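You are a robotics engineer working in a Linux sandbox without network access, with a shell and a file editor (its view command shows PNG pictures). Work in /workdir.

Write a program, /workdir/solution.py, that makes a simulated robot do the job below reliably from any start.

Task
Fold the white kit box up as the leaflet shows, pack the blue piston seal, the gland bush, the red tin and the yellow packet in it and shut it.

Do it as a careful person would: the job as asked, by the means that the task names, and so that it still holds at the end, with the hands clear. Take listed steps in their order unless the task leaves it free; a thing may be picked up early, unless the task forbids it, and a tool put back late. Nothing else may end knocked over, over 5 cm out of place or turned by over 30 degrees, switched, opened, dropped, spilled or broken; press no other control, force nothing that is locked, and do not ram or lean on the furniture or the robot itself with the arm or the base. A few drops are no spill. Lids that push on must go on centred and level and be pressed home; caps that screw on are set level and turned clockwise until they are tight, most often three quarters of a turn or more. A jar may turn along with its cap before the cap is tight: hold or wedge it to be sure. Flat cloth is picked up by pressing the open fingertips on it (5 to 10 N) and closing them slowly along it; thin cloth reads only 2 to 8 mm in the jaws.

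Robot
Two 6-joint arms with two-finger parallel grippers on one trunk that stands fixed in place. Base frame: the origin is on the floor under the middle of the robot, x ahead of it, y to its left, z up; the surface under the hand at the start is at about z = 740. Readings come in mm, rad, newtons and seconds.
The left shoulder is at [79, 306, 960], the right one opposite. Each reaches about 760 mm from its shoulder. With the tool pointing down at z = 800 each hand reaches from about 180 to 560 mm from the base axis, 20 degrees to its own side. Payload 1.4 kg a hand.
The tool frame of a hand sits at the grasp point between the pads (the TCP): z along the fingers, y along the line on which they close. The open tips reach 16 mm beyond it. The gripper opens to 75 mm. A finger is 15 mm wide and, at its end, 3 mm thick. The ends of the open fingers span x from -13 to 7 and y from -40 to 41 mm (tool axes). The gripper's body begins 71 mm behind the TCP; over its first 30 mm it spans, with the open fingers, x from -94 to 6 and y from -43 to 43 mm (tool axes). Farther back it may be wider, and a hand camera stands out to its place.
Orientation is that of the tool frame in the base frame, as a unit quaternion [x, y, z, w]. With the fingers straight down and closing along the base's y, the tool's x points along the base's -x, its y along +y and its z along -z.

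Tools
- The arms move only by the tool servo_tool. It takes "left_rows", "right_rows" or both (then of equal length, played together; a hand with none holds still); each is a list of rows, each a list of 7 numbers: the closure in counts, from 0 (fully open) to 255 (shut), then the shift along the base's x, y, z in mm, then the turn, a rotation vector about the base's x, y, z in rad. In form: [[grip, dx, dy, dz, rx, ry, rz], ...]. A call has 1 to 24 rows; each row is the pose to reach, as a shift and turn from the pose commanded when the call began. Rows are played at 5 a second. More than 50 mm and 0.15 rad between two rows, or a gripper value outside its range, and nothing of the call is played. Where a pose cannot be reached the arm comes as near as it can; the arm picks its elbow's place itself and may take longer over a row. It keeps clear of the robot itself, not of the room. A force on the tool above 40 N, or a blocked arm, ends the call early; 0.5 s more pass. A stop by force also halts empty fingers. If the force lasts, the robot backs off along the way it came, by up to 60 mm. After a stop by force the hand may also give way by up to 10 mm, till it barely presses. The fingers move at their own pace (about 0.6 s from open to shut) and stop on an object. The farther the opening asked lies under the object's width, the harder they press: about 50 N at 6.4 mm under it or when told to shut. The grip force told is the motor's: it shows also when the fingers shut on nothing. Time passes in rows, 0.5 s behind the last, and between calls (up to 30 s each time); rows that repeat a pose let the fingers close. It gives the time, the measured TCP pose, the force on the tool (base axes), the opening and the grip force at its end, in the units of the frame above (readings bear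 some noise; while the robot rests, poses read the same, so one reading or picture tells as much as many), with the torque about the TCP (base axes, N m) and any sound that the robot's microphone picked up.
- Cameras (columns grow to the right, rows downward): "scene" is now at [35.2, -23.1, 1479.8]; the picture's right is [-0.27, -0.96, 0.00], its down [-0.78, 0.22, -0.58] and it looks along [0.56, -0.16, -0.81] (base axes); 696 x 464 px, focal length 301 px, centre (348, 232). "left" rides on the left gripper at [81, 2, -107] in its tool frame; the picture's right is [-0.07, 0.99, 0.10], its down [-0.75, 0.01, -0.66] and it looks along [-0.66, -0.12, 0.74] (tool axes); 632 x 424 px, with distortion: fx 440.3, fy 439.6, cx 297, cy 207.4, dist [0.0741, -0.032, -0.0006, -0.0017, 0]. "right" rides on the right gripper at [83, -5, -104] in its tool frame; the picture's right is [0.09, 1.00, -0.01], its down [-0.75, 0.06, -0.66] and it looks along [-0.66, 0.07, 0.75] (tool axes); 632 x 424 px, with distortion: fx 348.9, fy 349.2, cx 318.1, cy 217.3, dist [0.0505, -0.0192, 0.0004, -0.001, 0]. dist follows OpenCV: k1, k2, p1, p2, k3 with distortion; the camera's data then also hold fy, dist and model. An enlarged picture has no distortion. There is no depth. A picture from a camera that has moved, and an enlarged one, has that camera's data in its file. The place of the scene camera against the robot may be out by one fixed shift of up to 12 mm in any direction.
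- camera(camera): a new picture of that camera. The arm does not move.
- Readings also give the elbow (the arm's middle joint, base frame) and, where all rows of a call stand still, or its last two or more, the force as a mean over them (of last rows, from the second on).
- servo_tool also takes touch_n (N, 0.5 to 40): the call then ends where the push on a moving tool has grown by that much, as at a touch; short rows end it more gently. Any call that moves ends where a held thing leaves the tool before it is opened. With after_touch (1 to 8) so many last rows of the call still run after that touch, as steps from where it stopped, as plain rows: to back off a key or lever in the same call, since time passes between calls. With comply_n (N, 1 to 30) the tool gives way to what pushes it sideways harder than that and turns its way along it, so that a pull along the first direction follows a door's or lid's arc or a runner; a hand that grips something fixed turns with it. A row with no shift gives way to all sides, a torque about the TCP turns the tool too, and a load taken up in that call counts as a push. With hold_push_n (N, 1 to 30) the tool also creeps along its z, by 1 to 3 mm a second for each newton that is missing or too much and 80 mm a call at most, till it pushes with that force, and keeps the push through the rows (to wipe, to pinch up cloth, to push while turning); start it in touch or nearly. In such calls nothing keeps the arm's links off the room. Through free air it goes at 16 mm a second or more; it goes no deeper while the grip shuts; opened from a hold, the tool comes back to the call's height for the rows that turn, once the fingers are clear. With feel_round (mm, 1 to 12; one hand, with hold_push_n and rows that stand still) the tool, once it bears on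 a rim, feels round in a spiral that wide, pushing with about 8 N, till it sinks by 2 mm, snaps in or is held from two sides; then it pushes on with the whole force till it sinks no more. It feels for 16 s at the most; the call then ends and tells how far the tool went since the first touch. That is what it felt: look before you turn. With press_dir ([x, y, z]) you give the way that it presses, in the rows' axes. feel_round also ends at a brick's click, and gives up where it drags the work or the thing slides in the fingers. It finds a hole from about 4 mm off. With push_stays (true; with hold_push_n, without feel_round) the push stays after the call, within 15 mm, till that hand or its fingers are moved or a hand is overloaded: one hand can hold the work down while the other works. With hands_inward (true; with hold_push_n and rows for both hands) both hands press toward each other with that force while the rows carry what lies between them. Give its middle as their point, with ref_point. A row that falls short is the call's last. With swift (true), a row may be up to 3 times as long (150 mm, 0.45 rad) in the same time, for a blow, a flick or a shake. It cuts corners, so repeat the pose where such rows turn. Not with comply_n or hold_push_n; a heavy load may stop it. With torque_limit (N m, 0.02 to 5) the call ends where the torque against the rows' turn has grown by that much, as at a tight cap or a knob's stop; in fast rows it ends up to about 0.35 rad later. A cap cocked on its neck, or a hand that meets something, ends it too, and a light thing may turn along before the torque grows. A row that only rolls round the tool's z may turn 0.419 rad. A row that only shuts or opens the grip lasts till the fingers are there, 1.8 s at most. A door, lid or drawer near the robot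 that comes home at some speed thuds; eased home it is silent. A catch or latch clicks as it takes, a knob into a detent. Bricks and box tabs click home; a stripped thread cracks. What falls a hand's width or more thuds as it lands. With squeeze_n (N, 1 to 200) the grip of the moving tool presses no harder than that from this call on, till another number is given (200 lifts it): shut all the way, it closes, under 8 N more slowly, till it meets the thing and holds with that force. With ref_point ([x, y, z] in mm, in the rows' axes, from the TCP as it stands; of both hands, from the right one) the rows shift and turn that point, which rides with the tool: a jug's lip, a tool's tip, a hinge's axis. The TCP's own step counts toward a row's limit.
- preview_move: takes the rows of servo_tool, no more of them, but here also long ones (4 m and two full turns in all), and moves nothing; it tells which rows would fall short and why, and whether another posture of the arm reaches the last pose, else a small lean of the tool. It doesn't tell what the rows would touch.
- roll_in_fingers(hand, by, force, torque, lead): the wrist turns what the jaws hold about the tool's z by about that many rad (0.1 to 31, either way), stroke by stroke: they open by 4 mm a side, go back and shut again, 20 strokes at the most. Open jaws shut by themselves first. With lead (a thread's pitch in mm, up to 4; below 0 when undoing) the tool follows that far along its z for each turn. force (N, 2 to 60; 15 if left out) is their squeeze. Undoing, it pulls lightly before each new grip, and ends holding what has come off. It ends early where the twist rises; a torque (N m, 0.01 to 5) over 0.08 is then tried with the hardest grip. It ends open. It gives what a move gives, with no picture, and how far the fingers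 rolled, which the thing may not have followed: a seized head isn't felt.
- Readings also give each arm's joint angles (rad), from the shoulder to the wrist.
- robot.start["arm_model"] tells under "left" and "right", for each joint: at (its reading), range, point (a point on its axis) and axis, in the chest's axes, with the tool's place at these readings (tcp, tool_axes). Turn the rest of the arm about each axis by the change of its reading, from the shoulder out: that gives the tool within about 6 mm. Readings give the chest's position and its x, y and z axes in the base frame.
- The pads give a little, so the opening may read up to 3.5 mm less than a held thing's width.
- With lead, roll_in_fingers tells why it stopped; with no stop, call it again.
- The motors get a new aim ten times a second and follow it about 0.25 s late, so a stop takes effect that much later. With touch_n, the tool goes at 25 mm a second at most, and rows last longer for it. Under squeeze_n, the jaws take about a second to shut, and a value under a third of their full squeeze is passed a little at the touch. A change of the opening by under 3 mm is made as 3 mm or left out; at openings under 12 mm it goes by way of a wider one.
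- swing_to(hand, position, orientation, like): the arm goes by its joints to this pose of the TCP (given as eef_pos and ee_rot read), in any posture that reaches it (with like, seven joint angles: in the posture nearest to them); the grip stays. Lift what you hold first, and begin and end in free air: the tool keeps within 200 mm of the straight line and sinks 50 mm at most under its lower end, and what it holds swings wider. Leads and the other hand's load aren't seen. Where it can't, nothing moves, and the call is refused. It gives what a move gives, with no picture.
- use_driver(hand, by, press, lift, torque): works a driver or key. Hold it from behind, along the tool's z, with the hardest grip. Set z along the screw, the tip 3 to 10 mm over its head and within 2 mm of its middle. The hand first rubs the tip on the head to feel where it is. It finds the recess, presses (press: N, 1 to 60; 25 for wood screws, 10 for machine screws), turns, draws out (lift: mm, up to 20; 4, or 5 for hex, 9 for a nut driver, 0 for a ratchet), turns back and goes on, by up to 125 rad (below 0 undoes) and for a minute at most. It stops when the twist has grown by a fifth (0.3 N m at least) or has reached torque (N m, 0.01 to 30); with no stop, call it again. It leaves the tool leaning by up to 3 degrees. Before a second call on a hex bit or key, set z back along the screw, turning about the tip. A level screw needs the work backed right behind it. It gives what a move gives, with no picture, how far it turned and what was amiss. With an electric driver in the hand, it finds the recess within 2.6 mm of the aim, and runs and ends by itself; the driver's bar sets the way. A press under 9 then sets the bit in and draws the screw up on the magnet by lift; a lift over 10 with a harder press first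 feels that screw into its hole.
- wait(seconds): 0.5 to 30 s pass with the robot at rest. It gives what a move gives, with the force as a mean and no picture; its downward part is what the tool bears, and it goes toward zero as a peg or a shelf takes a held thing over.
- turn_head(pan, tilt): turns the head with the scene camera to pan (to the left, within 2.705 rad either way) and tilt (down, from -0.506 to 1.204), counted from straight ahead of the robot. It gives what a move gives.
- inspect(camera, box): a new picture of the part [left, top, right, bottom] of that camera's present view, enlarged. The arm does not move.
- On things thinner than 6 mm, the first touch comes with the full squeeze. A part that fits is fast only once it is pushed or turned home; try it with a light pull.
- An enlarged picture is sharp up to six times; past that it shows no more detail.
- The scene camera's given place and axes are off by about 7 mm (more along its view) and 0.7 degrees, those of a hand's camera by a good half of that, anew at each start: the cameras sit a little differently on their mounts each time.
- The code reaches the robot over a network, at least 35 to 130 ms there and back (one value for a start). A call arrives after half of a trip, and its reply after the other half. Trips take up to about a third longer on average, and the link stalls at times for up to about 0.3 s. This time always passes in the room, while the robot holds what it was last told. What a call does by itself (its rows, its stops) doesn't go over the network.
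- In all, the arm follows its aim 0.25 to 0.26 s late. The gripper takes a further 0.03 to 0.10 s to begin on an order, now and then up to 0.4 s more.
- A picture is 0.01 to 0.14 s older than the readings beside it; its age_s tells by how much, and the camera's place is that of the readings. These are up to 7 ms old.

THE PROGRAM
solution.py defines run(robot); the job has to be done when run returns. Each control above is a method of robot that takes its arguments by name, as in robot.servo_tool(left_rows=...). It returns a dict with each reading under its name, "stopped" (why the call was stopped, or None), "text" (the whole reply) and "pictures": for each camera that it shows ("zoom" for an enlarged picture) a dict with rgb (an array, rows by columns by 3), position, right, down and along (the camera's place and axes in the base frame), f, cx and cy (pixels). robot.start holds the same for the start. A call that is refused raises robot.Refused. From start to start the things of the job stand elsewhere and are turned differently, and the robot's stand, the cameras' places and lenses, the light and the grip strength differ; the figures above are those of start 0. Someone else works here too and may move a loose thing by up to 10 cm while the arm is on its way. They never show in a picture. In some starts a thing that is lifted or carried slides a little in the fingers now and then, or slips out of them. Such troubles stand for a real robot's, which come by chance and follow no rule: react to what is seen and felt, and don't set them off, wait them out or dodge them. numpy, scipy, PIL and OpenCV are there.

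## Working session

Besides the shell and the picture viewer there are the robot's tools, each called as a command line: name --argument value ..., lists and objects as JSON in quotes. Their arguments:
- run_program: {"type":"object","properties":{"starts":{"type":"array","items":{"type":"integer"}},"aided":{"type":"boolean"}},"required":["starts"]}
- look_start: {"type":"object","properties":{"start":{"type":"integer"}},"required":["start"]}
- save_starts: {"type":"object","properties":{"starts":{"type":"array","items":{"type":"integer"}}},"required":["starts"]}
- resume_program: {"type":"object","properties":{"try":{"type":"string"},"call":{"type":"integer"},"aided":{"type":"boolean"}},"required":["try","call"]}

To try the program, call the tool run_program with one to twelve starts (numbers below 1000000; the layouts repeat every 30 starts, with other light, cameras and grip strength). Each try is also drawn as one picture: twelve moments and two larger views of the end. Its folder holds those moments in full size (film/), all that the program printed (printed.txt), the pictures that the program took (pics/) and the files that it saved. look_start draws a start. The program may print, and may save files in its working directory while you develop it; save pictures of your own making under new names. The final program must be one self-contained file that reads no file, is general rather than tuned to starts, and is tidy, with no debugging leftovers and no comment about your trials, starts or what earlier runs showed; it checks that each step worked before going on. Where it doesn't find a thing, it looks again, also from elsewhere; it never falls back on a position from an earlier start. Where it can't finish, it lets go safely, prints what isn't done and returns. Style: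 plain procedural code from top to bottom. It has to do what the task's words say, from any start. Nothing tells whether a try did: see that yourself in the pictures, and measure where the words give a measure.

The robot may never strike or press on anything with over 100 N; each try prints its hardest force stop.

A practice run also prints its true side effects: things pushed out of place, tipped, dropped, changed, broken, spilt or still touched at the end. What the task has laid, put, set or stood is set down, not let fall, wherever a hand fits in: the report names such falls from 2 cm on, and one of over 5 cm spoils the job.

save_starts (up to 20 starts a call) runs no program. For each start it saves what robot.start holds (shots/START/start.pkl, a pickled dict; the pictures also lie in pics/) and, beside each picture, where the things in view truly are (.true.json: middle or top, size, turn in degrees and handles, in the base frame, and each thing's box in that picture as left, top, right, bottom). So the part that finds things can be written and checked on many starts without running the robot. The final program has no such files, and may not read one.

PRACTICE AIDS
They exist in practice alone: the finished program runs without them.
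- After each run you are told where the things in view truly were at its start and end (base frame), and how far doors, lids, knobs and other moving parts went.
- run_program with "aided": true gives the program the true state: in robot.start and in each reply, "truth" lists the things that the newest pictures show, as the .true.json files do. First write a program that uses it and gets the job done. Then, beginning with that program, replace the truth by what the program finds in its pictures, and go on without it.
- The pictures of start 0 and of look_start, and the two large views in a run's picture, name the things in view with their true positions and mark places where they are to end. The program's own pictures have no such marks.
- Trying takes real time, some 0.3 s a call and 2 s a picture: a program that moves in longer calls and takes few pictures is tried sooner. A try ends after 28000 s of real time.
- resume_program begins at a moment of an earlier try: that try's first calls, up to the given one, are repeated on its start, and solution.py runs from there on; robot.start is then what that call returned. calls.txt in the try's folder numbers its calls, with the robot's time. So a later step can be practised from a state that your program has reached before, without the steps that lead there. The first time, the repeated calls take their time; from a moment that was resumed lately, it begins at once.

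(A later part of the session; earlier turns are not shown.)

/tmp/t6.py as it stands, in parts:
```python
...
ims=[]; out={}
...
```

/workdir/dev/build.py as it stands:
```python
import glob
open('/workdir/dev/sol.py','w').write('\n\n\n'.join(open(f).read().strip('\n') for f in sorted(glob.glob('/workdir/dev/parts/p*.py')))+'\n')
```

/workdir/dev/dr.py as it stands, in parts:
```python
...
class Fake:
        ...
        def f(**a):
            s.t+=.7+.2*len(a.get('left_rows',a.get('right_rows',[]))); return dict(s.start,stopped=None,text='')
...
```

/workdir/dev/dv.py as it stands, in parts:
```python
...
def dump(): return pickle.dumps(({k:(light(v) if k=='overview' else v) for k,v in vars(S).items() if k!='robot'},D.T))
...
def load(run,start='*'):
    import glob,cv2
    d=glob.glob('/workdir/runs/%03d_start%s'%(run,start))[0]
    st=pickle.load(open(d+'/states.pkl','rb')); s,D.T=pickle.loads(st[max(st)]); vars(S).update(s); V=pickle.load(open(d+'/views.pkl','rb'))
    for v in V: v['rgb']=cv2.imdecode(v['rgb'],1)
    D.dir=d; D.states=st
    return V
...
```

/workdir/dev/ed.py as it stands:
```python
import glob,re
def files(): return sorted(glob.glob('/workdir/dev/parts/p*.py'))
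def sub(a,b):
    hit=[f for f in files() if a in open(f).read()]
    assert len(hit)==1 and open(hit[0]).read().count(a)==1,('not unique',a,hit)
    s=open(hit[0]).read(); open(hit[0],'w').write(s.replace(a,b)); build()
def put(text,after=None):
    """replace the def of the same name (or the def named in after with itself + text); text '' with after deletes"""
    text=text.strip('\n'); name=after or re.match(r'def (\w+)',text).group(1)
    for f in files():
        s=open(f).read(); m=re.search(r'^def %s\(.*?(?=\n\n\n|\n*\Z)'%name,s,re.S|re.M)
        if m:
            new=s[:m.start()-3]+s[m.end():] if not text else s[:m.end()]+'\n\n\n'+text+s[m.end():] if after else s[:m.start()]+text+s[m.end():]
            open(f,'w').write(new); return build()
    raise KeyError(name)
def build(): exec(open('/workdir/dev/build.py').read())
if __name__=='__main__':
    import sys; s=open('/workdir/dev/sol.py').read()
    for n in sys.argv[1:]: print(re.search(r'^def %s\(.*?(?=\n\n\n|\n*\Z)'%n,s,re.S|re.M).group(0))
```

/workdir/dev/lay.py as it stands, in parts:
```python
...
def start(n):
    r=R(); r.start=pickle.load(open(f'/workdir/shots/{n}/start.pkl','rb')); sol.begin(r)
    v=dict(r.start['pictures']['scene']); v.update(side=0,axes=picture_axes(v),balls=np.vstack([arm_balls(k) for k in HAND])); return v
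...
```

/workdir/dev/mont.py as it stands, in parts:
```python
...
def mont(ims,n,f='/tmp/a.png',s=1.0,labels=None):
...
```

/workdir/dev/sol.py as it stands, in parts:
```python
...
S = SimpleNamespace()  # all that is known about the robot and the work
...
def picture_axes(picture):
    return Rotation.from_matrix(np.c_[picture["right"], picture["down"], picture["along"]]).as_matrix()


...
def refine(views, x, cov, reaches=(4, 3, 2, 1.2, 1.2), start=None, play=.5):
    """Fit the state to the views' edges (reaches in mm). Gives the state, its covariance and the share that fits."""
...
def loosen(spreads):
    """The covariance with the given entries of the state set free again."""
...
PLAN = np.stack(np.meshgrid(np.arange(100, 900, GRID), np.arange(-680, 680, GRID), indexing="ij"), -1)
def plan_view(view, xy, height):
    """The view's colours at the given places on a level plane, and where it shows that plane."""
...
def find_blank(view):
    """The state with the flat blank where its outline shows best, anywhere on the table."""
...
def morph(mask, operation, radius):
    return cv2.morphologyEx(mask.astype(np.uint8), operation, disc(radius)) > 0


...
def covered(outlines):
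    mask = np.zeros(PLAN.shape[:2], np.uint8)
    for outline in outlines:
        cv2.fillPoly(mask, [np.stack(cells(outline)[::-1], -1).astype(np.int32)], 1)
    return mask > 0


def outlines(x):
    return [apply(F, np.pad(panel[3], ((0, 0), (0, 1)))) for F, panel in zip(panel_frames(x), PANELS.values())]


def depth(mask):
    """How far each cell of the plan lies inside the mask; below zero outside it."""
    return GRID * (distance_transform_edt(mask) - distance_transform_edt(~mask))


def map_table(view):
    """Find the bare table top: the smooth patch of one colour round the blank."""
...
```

View /workdir/runs/102_start101/film.png

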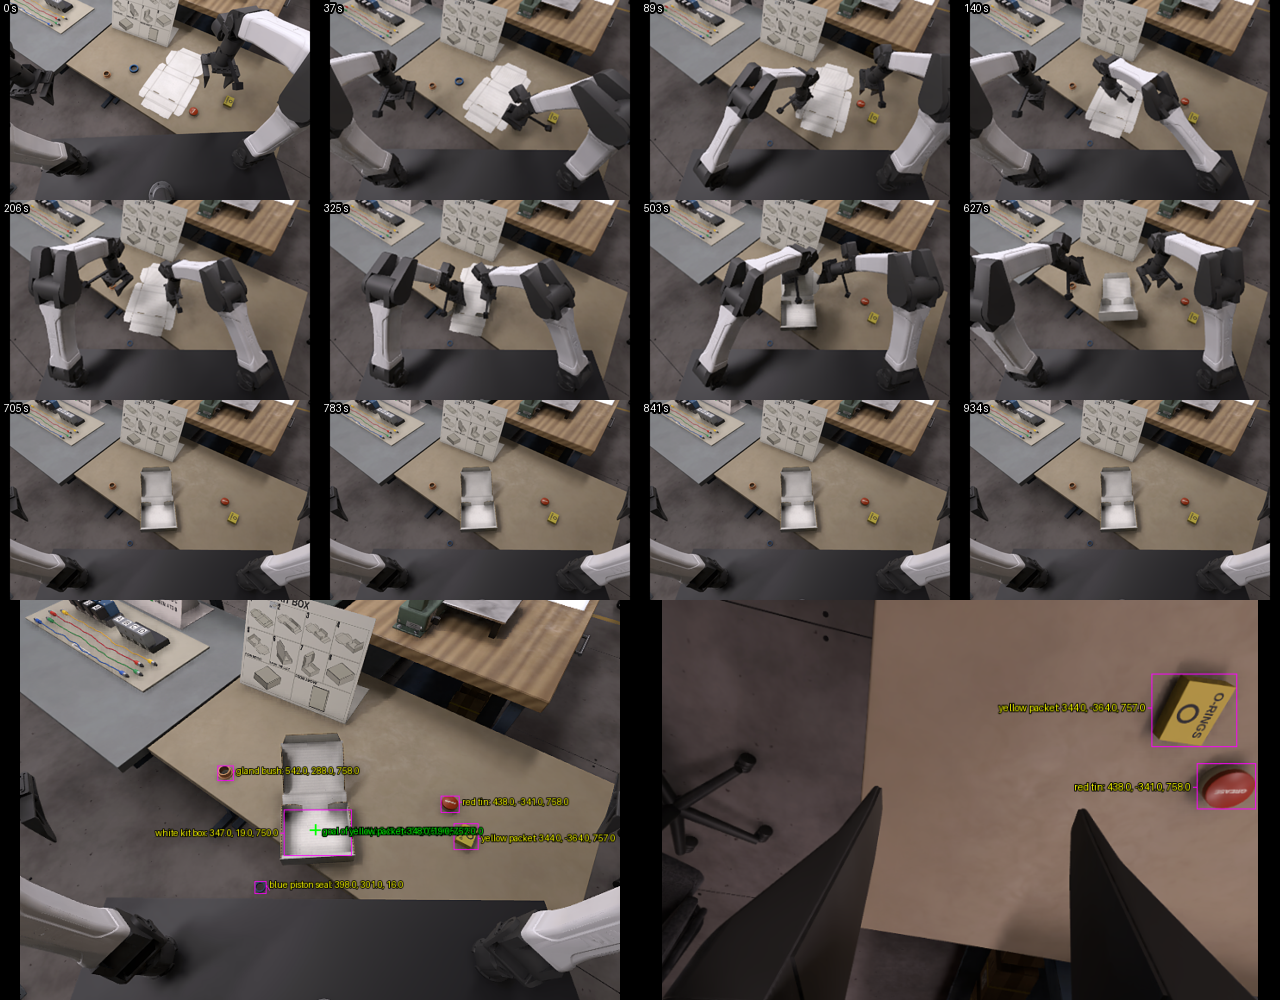

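```bash
cd /workdir && python3 dev/ed.py spot_aside set_aside pick put on_table find_table carry_in look_closely; grep -n "^def " dev/parts/p4.py dev/parts/p7.py dev/parts/p8.py dev/parts/p9.py | cut -d: -f3 | tr '\n' ' '
```

```text
def spot_aside(s, name, needed, lean):
    """A bare spot for a part: within easy reach, well inside the table and outside the room that the box needs."""
    way = PLAN - shoulder(s)
    wrist = PLAN + (100 + 290 * max(0, -sn(lean))) * unit(way)
    lack = [2 * (50 - S.top), (80 - S.top) / 2, depth(needed) + 45, abs(norm(way, axis=2) - 335) - 85,
            270 - PLAN[..., 0], (10 - S.top[cells(wrist)]) / 8, 120 + s * PLAN[..., 1]]
    lack += [95 - norm(PLAN - p[:2], axis=2) for k, p in S.parts.items() if k != name]
    detour = norm(PLAN - S.parts[name][:2], axis=2) + norm(PLAN - [360, -s * 330], axis=2)
    return PLAN.reshape(-1, 2)[(20 * np.maximum(lack, 0).sum(0) + detour).argmin()]
def set_aside(name, needed):
    """Move a part to a bare spot, first drawing it out to where the jaws can take it."""
    s = hand_for(name)
    for _ in range(5):
        look_closely(s, name)
        R = approach(s, name, S.parts[name], across=long_side(name))
        if R is not None:
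            lean = deg(np.arcsin(-R[2, 0]))
            spot = spot_aside(s, name, needed, lean)
            Q = approach(s, name, spot, [lean])
            if Q is None:
                break
            pick(s, name, R)
            put(s, name, above(*spot, 8), Q, 42)
            return
        (draw_near if S.parts[name][0] > 280 else sweep_out)(s, name)
    raise Stuck(f"the {name} is out of reach")
def pick(s, name, R):
    """Set the open fingertips on the table round a part, raise them a little and grip it gently."""
    goal = above(*S.parts[name][:2] - 2 * R[:2, 0], 0)
    travel(s, goal + 55 * Z, R, 75)
    go(s, (goal + 30 * Z, R), speed=12)
    tip = settle(s) - 30 * Z
    go(s, *[(tip + z * Z, R) for z in (12, 7, 3, 0)], (tip, R, 75, -6 * Z), speed=10, ramp=2)
    goal[2] = tip_now(s)[2] + 7
    go(s, (goal + 2 * Z, R), ramp=6)
    tip = settle(s, goal)
    go(s, *[(tip + z * Z, R, 0) for z in (0, 0, 0, 0, 0, 0, 0, 1, 2, 3)], squeeze_n=9)
    check_grip(s, name)
    S.held[s] = name
def put(s, name, tip, R, height, shove=0):
    """Carry a part at a height to its place, lower it, shove it along by so much, set it down and let go."""
    go(s, *rise(s, height), speed=20)
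    travel(s, above(*tip[:2], height), R, speed=30)
    check_grip(s, name)
    go(s, (np.r_[settle(s)[:2], tip[2] + 24], R), speed=15)
    down = settle(s, tip + 24 * Z) - 22 * Z
    check_grip(s, name)
    go(s, (down, R), (down + shove, R), speed=8)
    down = settle(s, tip + shove + 2 * Z) - 2 * Z
    go(s, *[(down, R, 0, -2.5 * Z)] * 2)
    check_grip(s, name)
    go(s, *[(down, R, min(75, gap(s) + 14))] * 3, squeeze_n=200)
    del S.held[s]
    go(s, *rise(s, 75), speed=20)
    S.parts[name] = np.array([*tip[:2], bearing_of(R[:, 0])])
def disc(radius) def morph(mask, operation, radius) def cells(xy) def covered(outlines) def outlines(x) def depth(mask) def map_table(view) def see_parts(view, middle=(440, 0), half=(330, 600)) def find_parts(names) def shoulder(s) def trunk_room(s, tip, R) def posture(s, tip, R) def travel(s, tip, R, opening=None, speed=45) def settle(s, goal=None) def approach(s, name, place, leans=(15, 0, 28, -15, -27, 40, -36, -45), across=None, limit=np.inf) def long_side(name) def look_closely(s, name) def check_grip(s, name) def pick(s, name, R) def put(s, name, tip, R, height, shove=0) def hand_for(name) def draw_near(s, name) def sweep_out(s, name) def spot_aside(s, name, needed, lean) def set_aside(name, needed) def placed(pose, points) def choose_place() def choose_lid_place() def swung(pose, pivot, turn) def route(goal) def slide(poses, edge) def work_room(pose, front=-190) def advance_blank(strokes) def see_packed() def free_spot(name, taken) def carry_in(name, spot) def at_corner(s, back, lid, y, lean, opening, push=(0, 0), shift=(0, 0)) def swing_lid_over(s) def shut_lid(s) def let_go() def attempt(action, *arguments) def make_room() def look_at_front(s, *changed) def put_side_up(s) def turn_ears_in(s) def put_front_up(s) def lock_front(s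) def put_lid_up(s) def bend_flap(s) def stand_wing_up(s) def fold_box() def pack(name) def shut_box(s) def begin(robot) def run(robot) Traceback (most recent call last):
  File "/workdir/dev/ed.py", line 19, in <module>
    for n in sys.argv[1:]: print(re.search(r'^def %s\(.*?(?=\n\n\n|\n*\Z)'%n,s,re.S|re.M).group(0))
                                 ^^^^^^^^^^^^^^^^^^^^^^^^^^^^^^^^^^^^^^^^^^^^^^^^^^^^^^^^^^^^^^
AttributeError: 'NoneType' object has no attribute 'group'
```

```bash
cd /workdir && ls runs/102_start101/pics/*.png | xargs -n1 basename | head -48 | tr '\n' ' '; ls runs/102_start101/film; cat dev/mont.py; grep -v preview runs/102_start101/calls.txt | sed -n 1,110p | awk '{printf "%s:%s:%s ",$1,$2,substr($4,1,3)}'
```

```text
000_left.png 000_right.png 000_scene.png 004_scene.png 005_zoom.png 006_scene.png 011_left.png 013_right.png 016_left.png 017_right.png 021_left.png 022_right.png 032_right.png 077_left.png 1002_left.png 1007_left.png 1012_left.png 1025_zoom.png 1026_zoom.png 1027_scene.png 1030_scene.png 1035_left.png 1036_right.png 128_scene.png 129_zoom.png 134_right.png 187_scene.png 188_zoom.png 200_scene.png 201_zoom.png 215_scene.png 216_zoom.png 223_left.png 224_right.png 228_left.png 229_right.png 232_left.png 233_right.png 236_left.png 237_right.png 240_left.png 241_right.png 245_left.png 246_right.png 258_zoom.png 278_zoom.png 279_left.png 314_zoom.png 00_0s.png
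01_37s.png
02_89s.png
03_140s.png
04_206s.png
05_325s.png
06_503s.png
07_627s.png
08_705s.png
09_783s.png
10_841s.png
11_934s.png
import numpy as np,cv2
def mont(ims,n,f='/tmp/a.png',s=1.0,labels=None):
    ims=[cv2.resize(i,None,fx=s,fy=s,interpolation=cv2.INTER_AREA) for i in ims]
    h=max(i.shape[0] for i in ims); w=max(i.shape[1] for i in ims)
    W=np.zeros((h*((len(ims)+n-1)//n),w*n,3),np.uint8)
    for j,i in enumerate(ims):
        i=np.ascontiguousarray(i)
        if labels: cv2.putText(i,str(labels[j]),(4,16),0,0.5,(0,0,0),3); cv2.putText(i,str(labels[j]),(4,16),0,0.5,(0,255,0),1)
        W[(j//n)*h:(j//n)*h+i.shape[0],(j%n)*w:(j%n)*w+i.shape[1]]=i
    cv2.imwrite(f,W[...,::-1])
2:2.8:ser 3:4.0:tur 4:4.1:cam 5:4.8:ins 6:5.1:cam 8:8.7:ser 10:10.0:ser 11:10.2:cam 12:10.6:cam 14:12.5:ser 15:12.7:cam 16:13.0:cam 18:15.3:ser 19:15.4:cam 20:15.8:cam 22:17.4:ser 24:19.7:ser 26:20.8:ser 28:22.3:ser 29:22.4:cam 31:24.9:ser 33:26.2:ser 35:27.2:ser 37:29.6:ser 39:30.4:ser 41:31.4:ser 43:32.3:ser 45:37.2:ser 47:38.5:ser 49:41.8:ser 51:42.7:ser 53:43.6:ser 55:44.5:ser 57:46.1:ser 59:47.2:ser 61:48.5:ser 63:50.3:ser 65:51.4:ser 67:53.7:ser 68:53.8:cam 70:55.7:ser 72:57.0:ser 74:58.1:ser 76:60.4:ser 78:61.5:ser 80:62.4:ser 82:63.5:ser 84:67.9:ser 86:69.5:ser 88:72.3:ser 90:73.2:ser 92:74.1:ser 94:75.6:ser 96:76.8:ser 98:78.1:ser 100:79.8:ser 102:80.9:ser 104:83.2:ser 106:88.8:ser 108:91.9:ser 110:93.2:ser 112:96.2:ser 113:96.3:cam 114:97.2:ins 116:98.4:ser 118:99.9:ser 119:100.0:cam 121:101.7:ser 123:103.0:ser 125:103.9:ser 127:106.2:ser 129:107.1:ser 131:108.1:ser 133:109.0:ser 135:114.1:ser 137:115.5:ser 139:117.0:ser 141:117.9:ser 143:118.8:ser 145:119.8:ser 147:121.3:ser 149:122.4:ser 151:123.7:ser 153:125.5:ser 155:126.6:ser 157:128.9:ser 159:134.5:ser 161:140.1:ser 163:141.4:ser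 165:144.5:ser 166:144.6:cam 167:145.4:ins 169:146.7:ser 171:148.3:ser 173:153.9:ser 175:155.2:ser 177:157.6:ser 178:157.7:cam 179:158.5:ins 181:159.8:ser 183:162.9:ser 185:168.5:ser 187:170.4:ser 189:171.8:ser 191:175.0:ser 192:175.2:cam 193:175.9:ins 195:178.4:ser 197:181.6:ser 199:182.7:ser xargs: basename: terminated by signal 13
```

```bash
cd /workdir && cat > dev/pm.py <<'EOF'
"""pm.py run_start cols scale name... : montage of a run's pictures (f:NN for film)"""
import sys,glob,cv2
sys.path.insert(0,'/workdir/dev')
from mont import mont
d='/workdir/runs/'+sys.argv[1]
fs=[glob.glob(d+'/film/'+n[2:]+'*')[0] if n[:2]=='f:' else glob.glob(d+'/pics/'+n+'*.png')[0] for n in sys.argv[4:]]
mont([cv2.resize(cv2.imread(f)[...,::-1],(632,424),interpolation=cv2.INTER_AREA) for f in fs],int(sys.argv[2]),s=float(sys.argv[3]),labels=sys.argv[4:])
EOF
python3 dev/pm.py 102_start101 3 0.8 077_ f:02 128_ 187_ 200_ 215_; python3 dev/ed.py map_table advance_blank choose_place work_room make_room
```

```text
def map_table(view):
    """Find the bare table top: the smooth patch of one colour round the blank."""
    rgb, shows = plan_view(view, PLAN, 0)
    light = np.log(cv2.GaussianBlur(rgb, (0, 0), 1) + 25)
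    blank = covered(outlines(S.x))
    beside = shows & (abs(depth(blank) + 40) < 20)
    change = light - np.median(light[beside], 0)
    slope = np.hypot(*np.gradient(light, axis=(0, 1))).max(2)
    bare = morph((slope < .008 + 2 * np.median(slope[beside])) & (abs(change).max(2) < .7), cv2.MORPH_OPEN, 4)
    labels = label(bare)[0]
    top = blank.copy()
    for k in np.unique(labels[bare & beside]):
        tint = np.median(change[(labels == k) & beside], 0)
        top |= (labels == k) & (np.ptp(tint) + abs(tint).max() / 3 < (.3 if (labels == k).sum() > 1500 else .08))
    hull = covered([cv2.convexHull(PLAN[top].astype(np.float32))[:, 0]])
    S.top = depth(binary_fill_holes(morph(top, cv2.MORPH_CLOSE, 14)) | hull & ~shows) + 8
def advance_blank(strokes):
    """Clear the way for these strokes and the room for folding, then make the first stroke."""
    swept = [placed(pose, panel[3]) for poses, _ in strokes for pose in poses for panel in PANELS.values()]
    finger_room = np.array([[1, .8], [1.3, .8], [1.3, 1.2], [1, 1.2]])
    swept += [placed(poses[0], edge * finger_room) for poses, edge in strokes if edge]
    needed = work_room(S.place) | work_room(S.lid_place, -90) | covered(swept)
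    for name in sorted(PARTS, key=lambda name: -abs(S.parts[name][1])):
        if depth(needed)[cells(S.parts[name])] > -30:
            stand_back(-hand_for(name))
            set_aside(name, needed)
    if strokes:
        slide(*strokes[0])
        see_blank()
def choose_place():
    """The pose nearest to the middle between the arms at which the blank lies clear on the table."""
    def cost(pose):
        lid, front = (S.top[cells(placed(pose, points))].min()
                      for points in (EDGES[EDGES[:, 2] > 0, 1:3], [(-48, -180), (48, -170)]))
        return (((pose - [430, 0, -96]) / [12, 22, 3]) ** 2).sum() + 2 * max(0, 22 - lid) + max(0, 12 - front)

    poses = np.stack(np.meshgrid([420, 430, 440, 452], np.arange(-130, 70, 10), np.arange(-102, -83, 3)), -1)
    return min(poses.reshape(-1, 3).astype(float), key=cost)
def work_room(pose, front=-190):
    return covered([placed(pose, mirrored([(150, front), (178, front + 70), (178, 230), (90, 300)]))])
def make_room():
    """Set aside what is in the way and slide the blank to where both hands can work on it."""
    for _ in range(20):
        strokes = route(S.place)
        if not attempt(advance_blank, strokes):
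            clear_view(-1, 1)
            see_blank()
            find_parts(PARTS)
        elif not strokes:
            return
    raise Stuck("the blank does not slide to its place")
```

View /tmp/a.png

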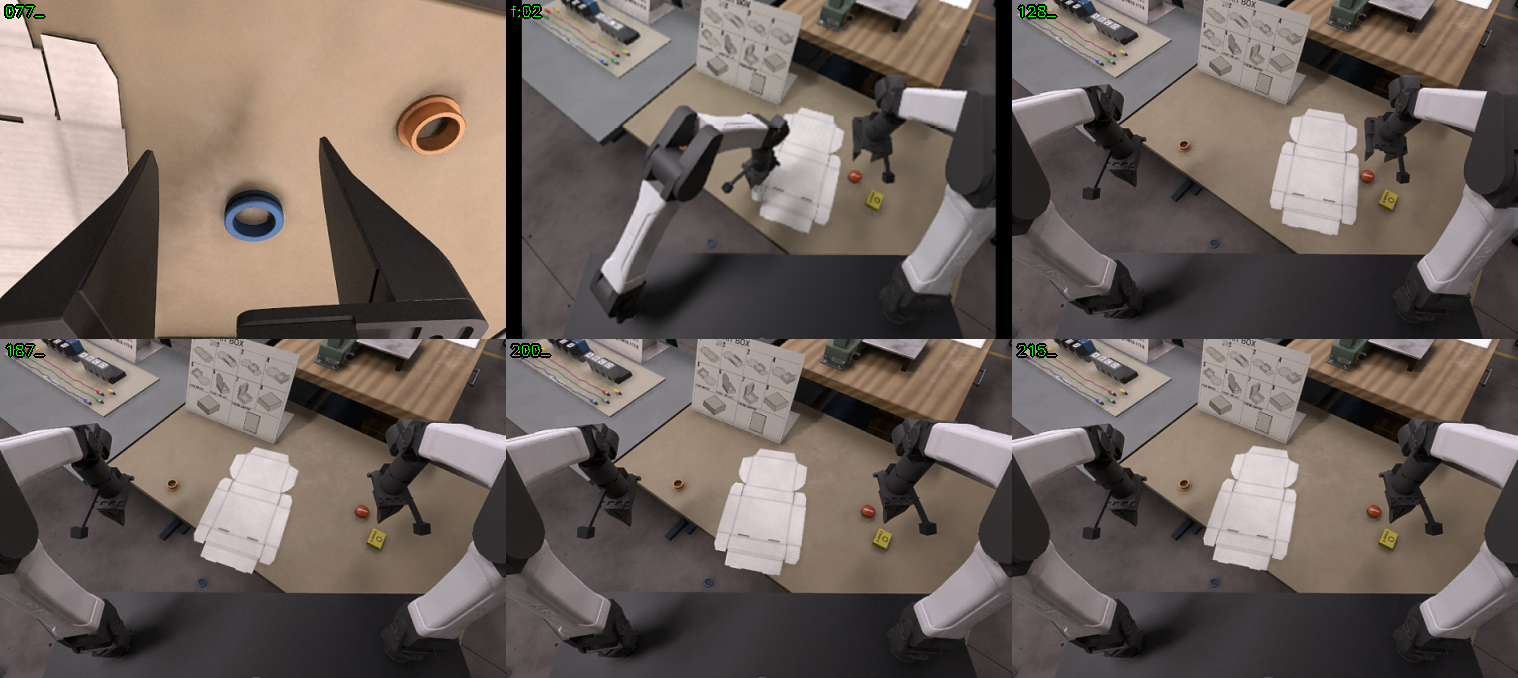

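```bash
cd /workdir && python3 dev/ed.py begin run survey see_blank plan_view picture 2>&1 | head -120; cat runs/102_start101/pics/006_scene.json; head -30 dev/lay.py | cut -c1-200; python3 -c "
import pickle;t=pickle.load(open('dev/tops.pkl','rb'));print(type(t),len(t),list(t)[:3] if isinstance(t,dict) else '')"
```

```text
def begin(robot):
    S.robot, S.reply, S.clicks = robot, robot.start, 0
    S.model = {s: arm_model(robot.start, s) for s in HAND}
    S.x, S.cov = np.zeros(len(SPREAD)), np.diag(SPREAD ** 2)
    S.x[2], S.x[TABLE] = -90, 740
    S.arm, S.mount, S.parts, S.held, S.unsure = {}, {}, {}, {}, set()
    for s in HAND:
        p, R = read_pose(s)
        picture = robot.start["pictures"][HAND[s]]
        S.arm[s] = dict(q=read_joints(s), lag=np.zeros(6), gap=75, push=0 * Z, command=(p, R))
        S.mount[s] = (picture["position"] - p) @ R, R.T @ picture_axes(picture)
def run(robot):
    begin(robot)
    left_to_do = ["fold the box", *[f"pack the {name}" for name in SPOTS], "shut the box"]
    try:
        survey()
        make_room()
        calibrate()
        fold_box()
        left_to_do.pop(0)
        for name in SPOTS:
            pack(name)
            left_to_do.pop(0)
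        shut_box(-1)
        print("The box is folded, packed and shut.")
    except (Stuck, robot.Refused) as trouble:
        print(f"Gave up because {trouble}. Not done: {', '.join(left_to_do)}.")
        let_go()
    attempt(clear_view, -1, 1)
def survey():
    """Find the blank, and learn roughly from it how the arms and the cameras are off."""
    clear_view(-1, 1)
    call("turn_head", pan=0, tilt=1.05)
    see_blank()
    map_table(S.overview)
    S.place = choose_place()
    S.lid_place = choose_lid_place()
    find_parts(PARTS)
    for x, y, height, lean in [(250, 380, 200, 10), (370, 330, 170, 0), (290, 190, 130, 0)]:
        paths = {}
        for s in HAND:
            d = at(0, 40, 0) - above(x, -s * y, 0)
            paths[s] = [(above(x, -s * y, height), upright(np.clip(bearing_of(d), -75, 75), lean))]
        move(paths)
        for s in HAND:
            if not steady(take(s)):
                see_blank()
def see_blank():
    """Find the flat blank anywhere on the table."""
    for _ in range(3):
        S.overview = take(0)
        x, _, _ = refine([S.overview], find_blank(S.overview), loosen({0: 20, 1: 20, 2: 5}), (10, 7, 5))
        view = take(0, edge_points(x, S.overview["position"])[0])
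        x, cov, share = refine([view], np.r_[x[:3], S.x[3:]], loosen({0: 20, 1: 20, 2: 5}), start=x)
        if share > .6:
            S.x, S.cov = x, cov
            return
        clear_view(-1, 1)
    raise Stuck("the flat box is not to be seen")
def plan_view(view, xy, height):
    """The view's colours at the given places on a level plane, and where it shows that plane."""
    eye, R = camera_pose(view, S.x)
    P = np.concatenate([xy, np.full(xy.shape[:2] + (1,), S.x[TABLE] + height)], -1)
    u = project(view, eye, R, P).astype(np.float32)
    shows = in_picture(view, u, 1) & ((P - eye) @ R[:, 2] > 30)
    shows[shows] = ~hidden(view, eye, P[shows])
    return cv2.remap(view["rgb"].astype(np.float32), u[..., 0], u[..., 1], cv2.INTER_LINEAR), shows
Traceback (most recent call last):
  File "/workdir/dev/ed.py", line 19, in <module>
    for n in sys.argv[1:]: print(re.search(r'^def %s\(.*?(?=\n\n\n|\n*\Z)'%n,s,re.S|re.M).group(0))
                                 ^^^^^^^^^^^^^^^^^^^^^^^^^^^^^^^^^^^^^^^^^^^^^^^^^^^^^^^^^^^^^^
AttributeError: 'NoneType' object has no attribute 'group'
{"position": [30.5, 0.1, 1471.9], "right": [0.0016, -1.0, 0.0], "down": [-0.8673, -0.0014, -0.4978], "along": [0.4978, 0.0008, -0.8673], "f": 349.1, "cx": 348.0, "cy": 232.0, "age_s": 0.092}import sys; sys.path.insert(0,'/workdir/dev')
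import json,glob,pickle,numpy as np,cv2,sol
from sol import *
from mont import mont
def things(n):
    T={}
    for f in glob.glob(f'/workdir/shots/{n}/pics/*.true.json'):
        for t in json.load(open(f))['things']: T[t['name']]=t
    return T
class R: pass
def start(n):
    r=R(); r.start=pickle.load(open(f'/workdir/shots/{n}/start.pkl','rb')); sol.begin(r)
    v=dict(r.start['pictures']['scene']); v.update(side=0,axes=picture_axes(v),balls=np.vstack([arm_balls(k) for k in HAND])); return v
if __name__=='__main__':
    ims=[]
    for n in range(30):
        v=start(n); rgb,sh=plan_view(v,PLAN,2); im=rgb.astype(np.uint8)
        for k,t in things(n).items():
            if 'kit box' in k or 'centre' not in t: continue
            c=t['centre']; cv2.circle(im,(int((c[1]+680)/4),int((c[0]-100)/4)),9,(255,0,255),1)
        ims.append(im[::-1,::-1])
    mont(ims,5,labels=list(range(30)),s=1.0)
<class 'dict'> 17 [0, 1, 2]
```

```bash
cd /workdir && python3 dev/ed.py take hidden arm_balls depth morph cells; grep -n "^PLAN" dev/sol.py; grep -ln "map_table" dev/*.py /tmp/*.py; for f in $(grep -ln "map_table" /tmp/*.py dev/*.py | grep -v "sol.py\|good"); do echo == $f; wc -l $f; done; ls runs/*/views.pkl | wc -l
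```

```text
def take(s, points=None):
    """A view from a hand's camera or, for s = 0, from the scene camera, enlarged round the points if given."""
    name = HAND.get(s, "scene")
    if points is None:
        view = dict(call("camera", camera=name)["pictures"][name])
    else:
        u = project(S.overview, *camera_pose(S.overview, S.x), points)
        size = np.array(S.overview["rgb"].shape[1::-1])
        half = size * np.clip(((np.ptp(u, axis=0) + 16) / size).max(), 1 / 6, .9) / 2
        middle = np.clip((u.min(0) + u.max(0)) / 2, half, size - half)
        view = dict(call("inspect", camera=name, box=np.r_[middle - half, middle + half].tolist())["pictures"]["zoom"])
    view.update(side=s, axes=picture_axes(view), balls=np.vstack([arm_balls(k, k == s) for k in HAND]))
    if s:
        R = view["axes"] @ S.mount[s][1].T
        view["q"] = inverse(s, view["position"] - R @ S.mount[s][0], R, read_joints(s))[0]
        view["load"] = norm(S.arm[s]["push"])
    return view
def hidden(view, eye, P):
    """Which points an arm or the trunk hides from the eye."""
    rays, centres = unit(P - eye), view["balls"][:, :3] - eye
    far = rays @ centres.T
    meets = (centres ** 2).sum(1) - far ** 2 < view["balls"][:, 3] ** 2
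    behind = (meets & (far > 0) & (far < norm(P - eye, axis=1)[:, None])).any(1)
    return behind | (view["side"] == 0) & (eye[0] + rays[:, 0] / rays[:, 2] * (880 - eye[2]) < 165)
def arm_balls(s, own_camera=False):
    """Balls (x, y, z, radius) that cover an arm."""
    tip, R, joints = true_pose(s, read_joints(s))
    balls = [(-44, 0, -120, 62), (-44, 0, -170, 50), (-44, 0, -215, 52), (-44, 0, -255, 62)]
    if not own_camera:
        balls += [(95, 0, -143, 34), (55, 0, -146, 18), (25, 0, -146, 18)]
    for x, y, z, r in [(0, 2, -4, 9), (-4, 3, -15, 13), (-12, 4, -30, 21), (-8, 8, -50, 20), (-38, 8, -52, 24),
                       (-12, 12, -76, 26), (-62, 12, -80, 32)]:
        balls += [(x, k * (y + gap(s) / 2), z, r) for k in (-1, 1)]
    balls = np.array(balls, float)
    balls[:, :3] = tip + balls[:, :3] @ R.T
    links = np.vstack([np.linspace(joints[1], joints[2], 8), np.linspace(joints[2], joints[3], 8)])
    wrist = balls[1, :3] - 60 * unit(np.cross(forward(s, read_joints(s))[3][3], R[:, 2]))
    return np.vstack([balls, np.c_[links, [66] * 16], [*wrist, 48]])
def depth(mask):
    """How far each cell of the plan lies inside the mask; below zero outside it."""
    return GRID * (distance_transform_edt(mask) - distance_transform_edt(~mask))
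def morph(mask, operation, radius):
    return cv2.morphologyEx(mask.astype(np.uint8), operation, disc(radius)) > 0
def cells(xy):
    """The indices of places in the plan."""
    k = np.clip(np.round((np.asarray(xy)[..., :2] - PLAN[0, 0]) / GRID), 0, np.array(PLAN.shape[:2]) - 1).astype(int)
    return k[..., 0], k[..., 1]
666:PLAN = np.stack(np.meshgrid(np.arange(100, 900, GRID), np.arange(-680, 680, GRID), indexing="ij"), -1)
dev/good_095.py
dev/sol.py
/tmp/sol_a.py
/tmp/sol_b.py
/tmp/sol_old.py
/tmp/t6.py
== /tmp/sol_a.py
1856 /tmp/sol_a.py
== /tmp/sol_b.py
1856 /tmp/sol_b.py
== /tmp/sol_old.py
1847 /tmp/sol_old.py
== /tmp/t6.py
11 /tmp/t6.py
135
```

```bash
cd /workdir && cat /tmp/t6.py; cat > dev/tm.py <<'EOF'
"""table maps offline from each run's first overview"""
import sys; sys.path.insert(0,'/workdir/dev')
import glob,json,pickle,os,numpy as np,cv2,sol,lay
from sol import *
from mont import mont
def load(f,balls):
    v={k:(np.array(x) if isinstance(x,list) else x) for k,x in json.load(open(f[:-4]+'.json')).items()}
    v['rgb']=cv2.imread(f)[...,::-1].copy(); v.update(side=0,axes=picture_axes(v),balls=balls); return v
def cases():
    C=pickle.load(open('/tmp/tm.pkl','rb')) if os.path.exists('/tmp/tm.pkl') else {}
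    V=pickle.load(open('/workdir/runs/096_start65/views.pkl','rb'))
    V=list(V.values()) if isinstance(V,dict) else V
    v0=[x for x in (V[0] if isinstance(V[0],(tuple,list)) else [V[0]]) if isinstance(x,dict) and 'balls' in x][0]
    for d in sorted(glob.glob('/workdir/runs/*_start*')):
        n=int(d.split('start')[1]); f=d+'/pics/004_scene.png'
        if n in C or int(os.path.basename(d)[:3])<75 or not os.path.exists(f) or not os.path.exists(d+'/pics/005_zoom.png'): continue
        lay.start(0); v=load(f,v0['balls'])
        x,_,sh=refine([v],find_blank(v),loosen({0:20,1:20,2:5}),(10,7,5)); C[n]=(v,x)
    pickle.dump(C,open('/tmp/tm.pkl','wb')); return C
if __name__=='__main__':
    C=cases(); lay.start(0); ims=[]; ns=[int(a) for a in sys.argv[1:]] or sorted(C,key=lambda n:(n%30,n))
    print(len(C))
    for n in ns:
        v,S.x=C[n]; map_table(v); im=plan_view(v,PLAN,0)[0].astype(np.uint8)
        im[abs(S.top-8)<5]=(255,0,255); ims.append(im[::-1,::-1])
    mont(ims,min(len(ns),8),labels=ns,s=.62 if len(ns)>12 else 1.4)
EOF
python3 dev/tm.py 101 11 41 71 2>&1 | tail -5
```

```text
import sys,time,pickle; sys.path.insert(0,'/workdir/dev')
from dr import *
import lay,cv2
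from mont import mont
ims=[]; out={}
for n in range(30):
    v=lay.start(n); T=lay.things(n); S.x[3]=T['white kit box']['foot_top_z'][0]; x=S.x=find_blank(v); map_table(v); p=choose_place()
    rgb,sh=plan_view(v,PLAN,0); im=np.ascontiguousarray(rgb.astype(np.uint8))
    im[abs(S.top-8)<=4]=(255,0,0); im[abs(depth(work_room(p)))<=4]=(0,0,255); im[::25,20::25]=(0,255,0); im[100,::2]=(0,255,0)
    ims.append(im[170::-1,::-1])
mont(ims,5,s=1,labels=range(30))
Traceback (most recent call last):
  File "/workdir/dev/tm.py", line 24, in <module>
    v,S.x=C[n]; map_table(v); im=plan_view(v,PLAN,0)[0].astype(np.uint8)
          ~^^^
KeyError: 11
```

View /tmp/a.png

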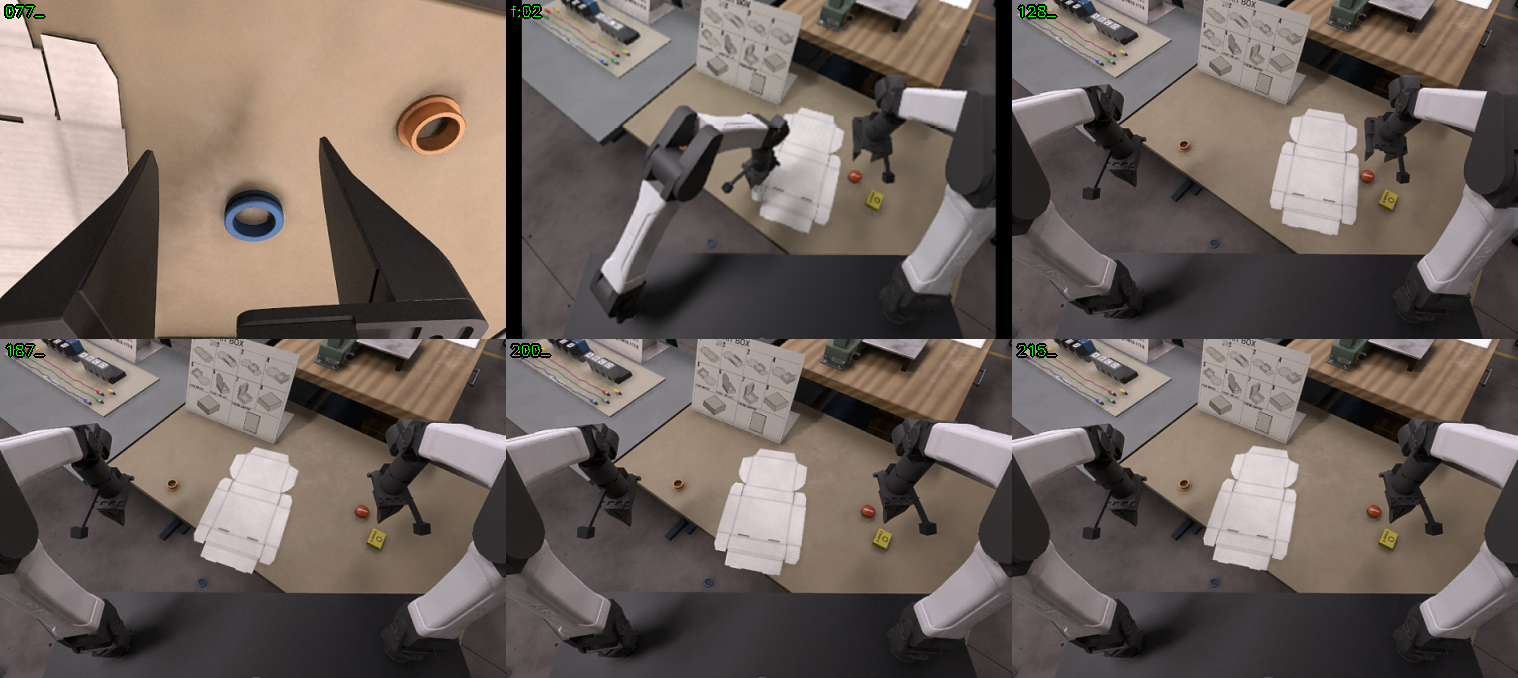

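```bash
cd /workdir && python3 dev/tm.py 2>&1 | tail -5
```

```text
68
```

View /tmp/a.png

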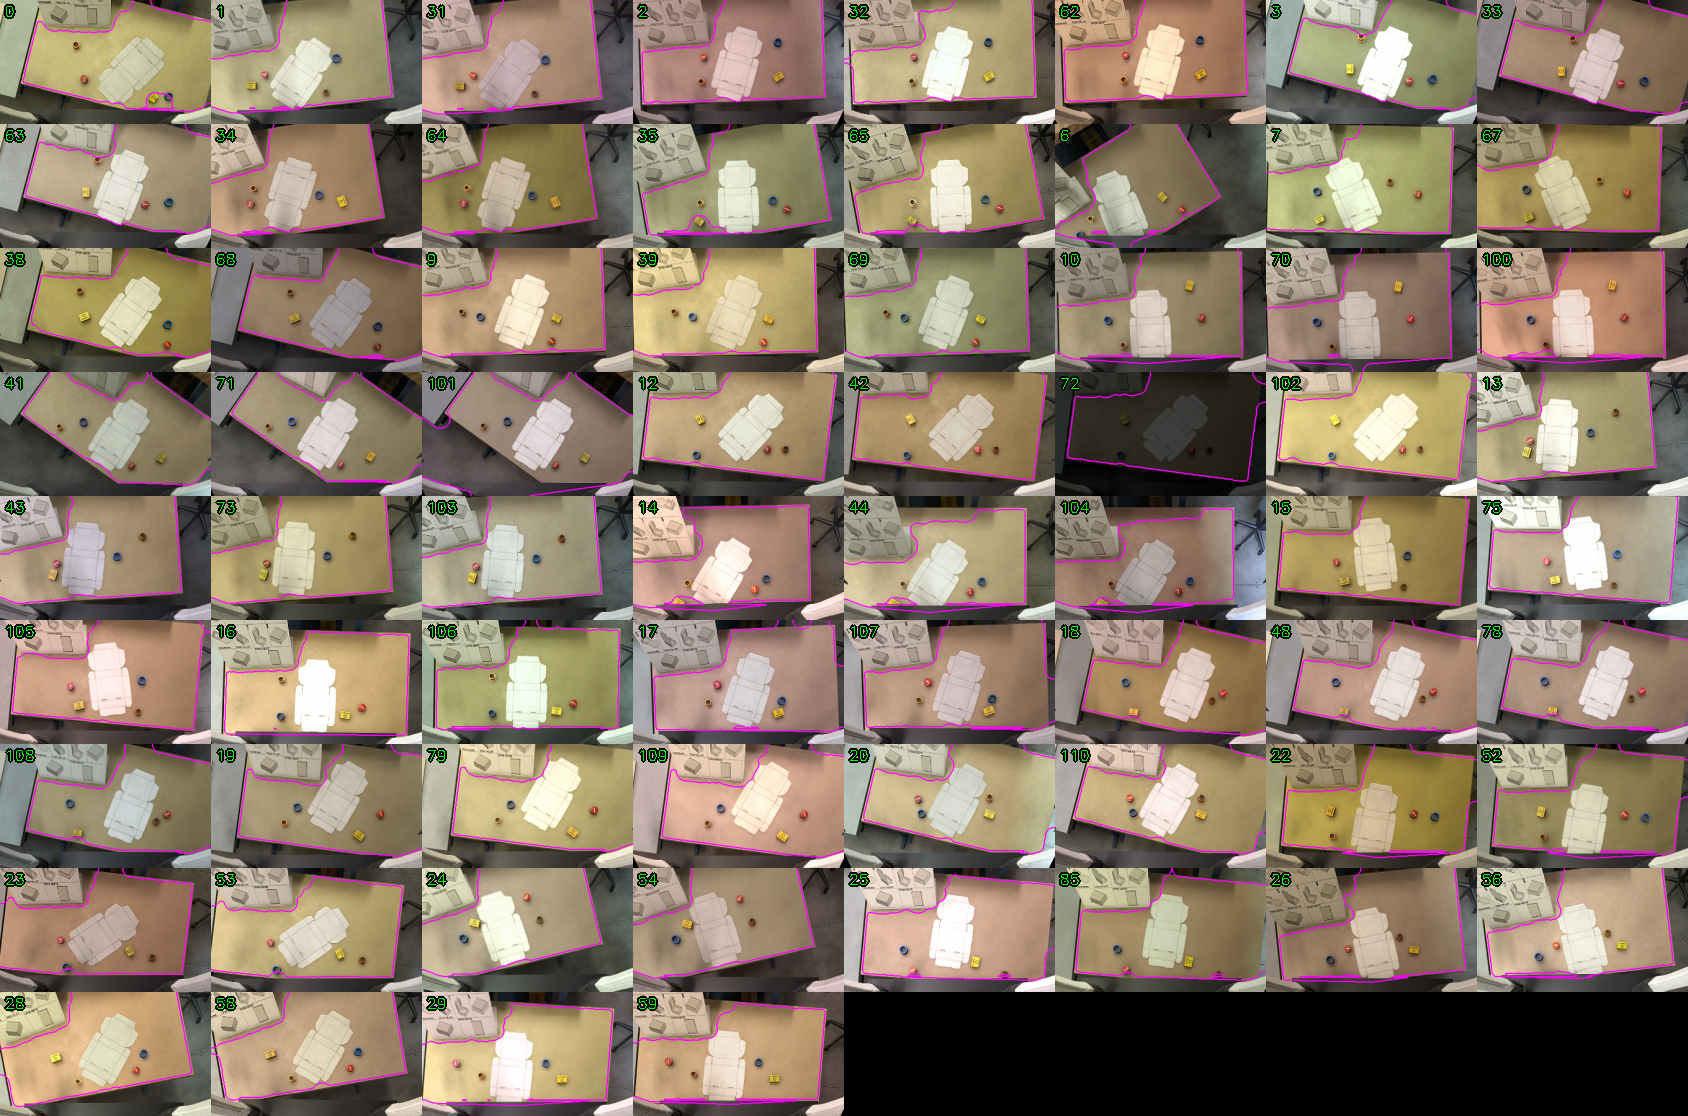

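```bash
cd /workdir && cat > /tmp/t7.py <<'EOF'
import sys; sys.path.insert(0,'/workdir/dev')
from tm import *
C=cases(); lay.start(0)
for n in sorted(C,key=lambda n:(n%30,n)):
    view,S.x=C[n]
    rgb, shows = plan_view(view, PLAN, 0)
    light = np.log(cv2.GaussianBlur(rgb, (0, 0), 1) + 25)
    blank = covered(outlines(S.x))
    beside = shows & (abs(depth(blank) + 40) < 20)
    change = light - np.median(light[beside], 0)
    slope = np.hypot(*np.gradient(light, axis=(0, 1))).max(2)
    bare = morph((slope < .008 + 2 * np.median(slope[beside])) & (abs(change).max(2) < .7), cv2.MORPH_OPEN, 4)
    labels = label(bare)[0]; o=[]
    for k in np.unique(labels[bare & beside]):
        m=labels==k; tint = np.median(change[m & beside], 0)
        o.append('%d:%.2f/%.2f/%.2f@%d,%d'%(m.sum(),(m&beside).sum()/beside.sum(),np.ptp(tint),abs(tint).max(),*PLAN[m].mean(0)))
    if len(o)>1: print(n,*o)
EOF
python3 /tmp/t7.py
```

```text
1 28251:0.73/0.00/0.03@540,11 382:0.06/0.01/0.03@255,-6
31 28349:0.73/0.00/0.03@536,18 444:0.07/0.02/0.06@249,8
32 8464:0.10/0.02/0.03@406,411 18537:0.63/0.01/0.02@600,-271 66:0.01/0.06/0.15@482,172
62 8550:0.10/0.03/0.02@417,407 18941:0.63/0.00/0.03@619,-270 66:0.01/0.05/0.15@494,168
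3 18872:0.43/0.01/0.02@556,-423 502:0.06/0.24/0.67@231,64 9497:0.19/0.03/0.09@551,276
33 19165:0.45/0.00/0.01@543,-423 9521:0.20/0.02/0.09@535,272
63 18785:0.43/0.00/0.01@564,-427 9540:0.19/0.01/0.07@555,262
65 7130:0.12/0.01/0.05@376,382 19236:0.64/0.02/0.04@595,-284 633:0.11/0.02/0.02@299,159
6 1398:0.05/0.03/0.13@237,521 19744:0.68/0.00/0.00@593,24 176:0.05/0.00/0.00@337,428
7 22221:0.51/0.01/0.01@560,-237 9092:0.31/0.01/0.02@402,455 468:0.02/0.20/0.25@735,275
67 21991:0.49/0.02/0.03@575,-219 9270:0.29/0.01/0.00@417,474 487:0.02/0.29/0.27@750,286
10 8602:0.23/0.02/0.05@374,428 20283:0.57/0.00/0.00@554,-256
70 8492:0.22/0.00/0.02@363,444 20481:0.58/0.00/0.01@548,-241
100 8272:0.22/0.01/0.01@388,427 20649:0.57/0.00/0.01@562,-258
41 15789:0.47/0.00/0.00@470,-409 10226:0.28/0.01/0.07@649,233
71 10750:0.01/0.17/0.61@279,385 15937:0.47/0.00/0.00@481,-398 10181:0.27/0.00/0.06@652,252
101 10359:0.01/0.11/0.54@295,394 15659:0.47/0.00/0.00@473,-418 57:0.00/0.11/0.67@212,4 10057:0.27/0.00/0.06@653,222
13 7908:0.16/0.00/0.02@381,488 20844:0.51/0.00/0.02@601,-166 484:0.00/0.23/0.36@691,363
43 8051:0.17/0.01/0.01@391,475 20768:0.49/0.00/0.01@600,-192 456:0.00/0.26/0.35@699,337
73 8011:0.16/0.00/0.00@391,478 20688:0.50/0.01/0.04@602,-186 479:0.00/0.19/0.11@701,342
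103 7872:0.17/0.00/0.01@366,486 21452:0.52/0.01/0.02@595,-171 467:0.00/0.15/0.15@680,358
104 6532:0.17/0.01/0.01@347,480 16991:0.72/0.00/0.01@525,-202
15 20092:0.48/0.01/0.01@584,-347 389:0.06/0.01/0.04@281,97 9904:0.17/0.01/0.08@473,361 435:0.01/0.32/0.37@757,177
75 19948:0.48/0.00/0.01@591,-344 391:0.06/0.01/0.07@289,99 10036:0.17/0.01/0.07@481,366 457:0.01/0.17/0.47@763,184
105 20443:0.53/0.00/0.01@579,-343 410:0.06/0.00/0.03@279,94 10194:0.17/0.02/0.08@474,362 493:0.01/0.18/0.25@749,171
16 19359:0.54/0.00/0.00@529,-326 9480:0.24/0.03/0.07@383,377 308:0.05/0.01/0.08@210,180
106 9586:0.23/0.03/0.05@401,375 19032:0.51/0.00/0.00@555,-329 190:0.05/0.02/0.07@246,159
19 28355:0.75/0.00/0.01@485,-176 441:0.00/0.19/0.37@740,14 98:0.02/0.02/0.02@732,-79 137:0.03/0.01/0.06@796,-152
79 27868:0.77/0.00/0.01@508,-183 429:0.00/0.16/0.28@758,0 181:0.04/0.01/0.06@822,-165
109 27708:0.71/0.00/0.01@474,-183 402:0.00/0.11/0.14@731,5 171:0.03/0.01/0.07@793,-165
20 19939:0.47/0.00/0.00@546,-397 8502:0.22/0.01/0.05@524,314
110 19970:0.47/0.00/0.01@541,-400 8574:0.21/0.01/0.03@536,308 478:0.00/0.22/0.37@774,61
22 19639:0.57/0.01/0.01@553,-353 9080:0.32/0.01/0.04@418,336
52 19491:0.58/0.00/0.00@545,-353 9075:0.31/0.01/0.04@415,341
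24 8645:0.21/0.02/0.02@386,472 17644:0.48/0.01/0.04@650,-137
54 8749:0.21/0.01/0.02@384,473 18387:0.47/0.00/0.02@644,-147
25 29969:0.81/0.00/0.00@476,-129 425:0.03/0.18/0.24@711,129
85 30282:0.80/0.01/0.01@482,-149 479:0.04/0.21/0.41@719,111
26 8161:0.21/0.01/0.02@352,350 20349:0.54/0.01/0.02@586,-304
56 8323:0.21/0.01/0.03@375,363 20036:0.52/0.00/0.01@611,-280
28 28231:0.82/0.00/0.01@552,25 57:0.01/0.02/0.03@284,-16
58 27637:0.77/0.00/0.00@566,5 403:0.06/0.02/0.07@299,73
29 9153:0.27/0.00/0.02@385,448 18725:0.53/0.00/0.00@523,-259 446:0.01/0.24/0.21@682,242
59 9390:0.27/0.00/0.00@398,438 18568:0.52/0.01/0.01@526,-270 420:0.01/0.19/0.20@690,232
```

```bash
cd /workdir && ls runs/102_start109/pics/*.png | xargs -n1 basename | sed 's/.png//' | tr '\n' ' ' | cut -c700-2000; ls runs/102_start109/film | tr '\n' ' '
```

```text
oom 719_zoom 720_left 
00_0s.png 01_29s.png 02_53s.png 03_90s.png 04_107s.png 05_155s.png 06_194s.png 07_270s.png 08_335s.png 09_463s.png 10_543s.png 11_637s.png 
```

```bash
cd /workdir/dev && cat > /tmp/e1.py <<'EOF'
from ed import *
sub('''        top |= (labels == k) & (np.ptp(tint) + abs(tint).max() / 3 < (.3 if (labels == k).sum() > 1500 else .08))
''','''        if np.ptp(tint) + abs(tint).max() / 3 < (.2 if np.mean(labels[beside] == k) > .08 else .09):
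            top |= labels == k
''')
EOF
PYTHONPATH=. python3 /tmp/e1.py; cd ..; ls runs/102_start109/pics/*.png | xargs -n1 basename | sed 's/.png//' | tr '\n' ' ' | cut -c330-2000
```

```text
t 255_zoom 256_left 262_zoom 282_zoom 283_right 316_zoom 317_right 320_zoom 341_zoom 342_right 348_zoom 369_zoom 370_left 373_zoom 405_zoom 406_left 410_zoom 424_zoom 425_left 462_zoom 463_left 466_zoom 502_zoom 503_left 504_zoom 505_left 521_zoom 527_zoom 565_zoom 566_left 569_zoom 605_zoom 606_left 607_zoom 608_left 624_zoom 629_zoom 630_zoom 669_zoom 670_left 673_zoom 719_zoom 720_left 
```

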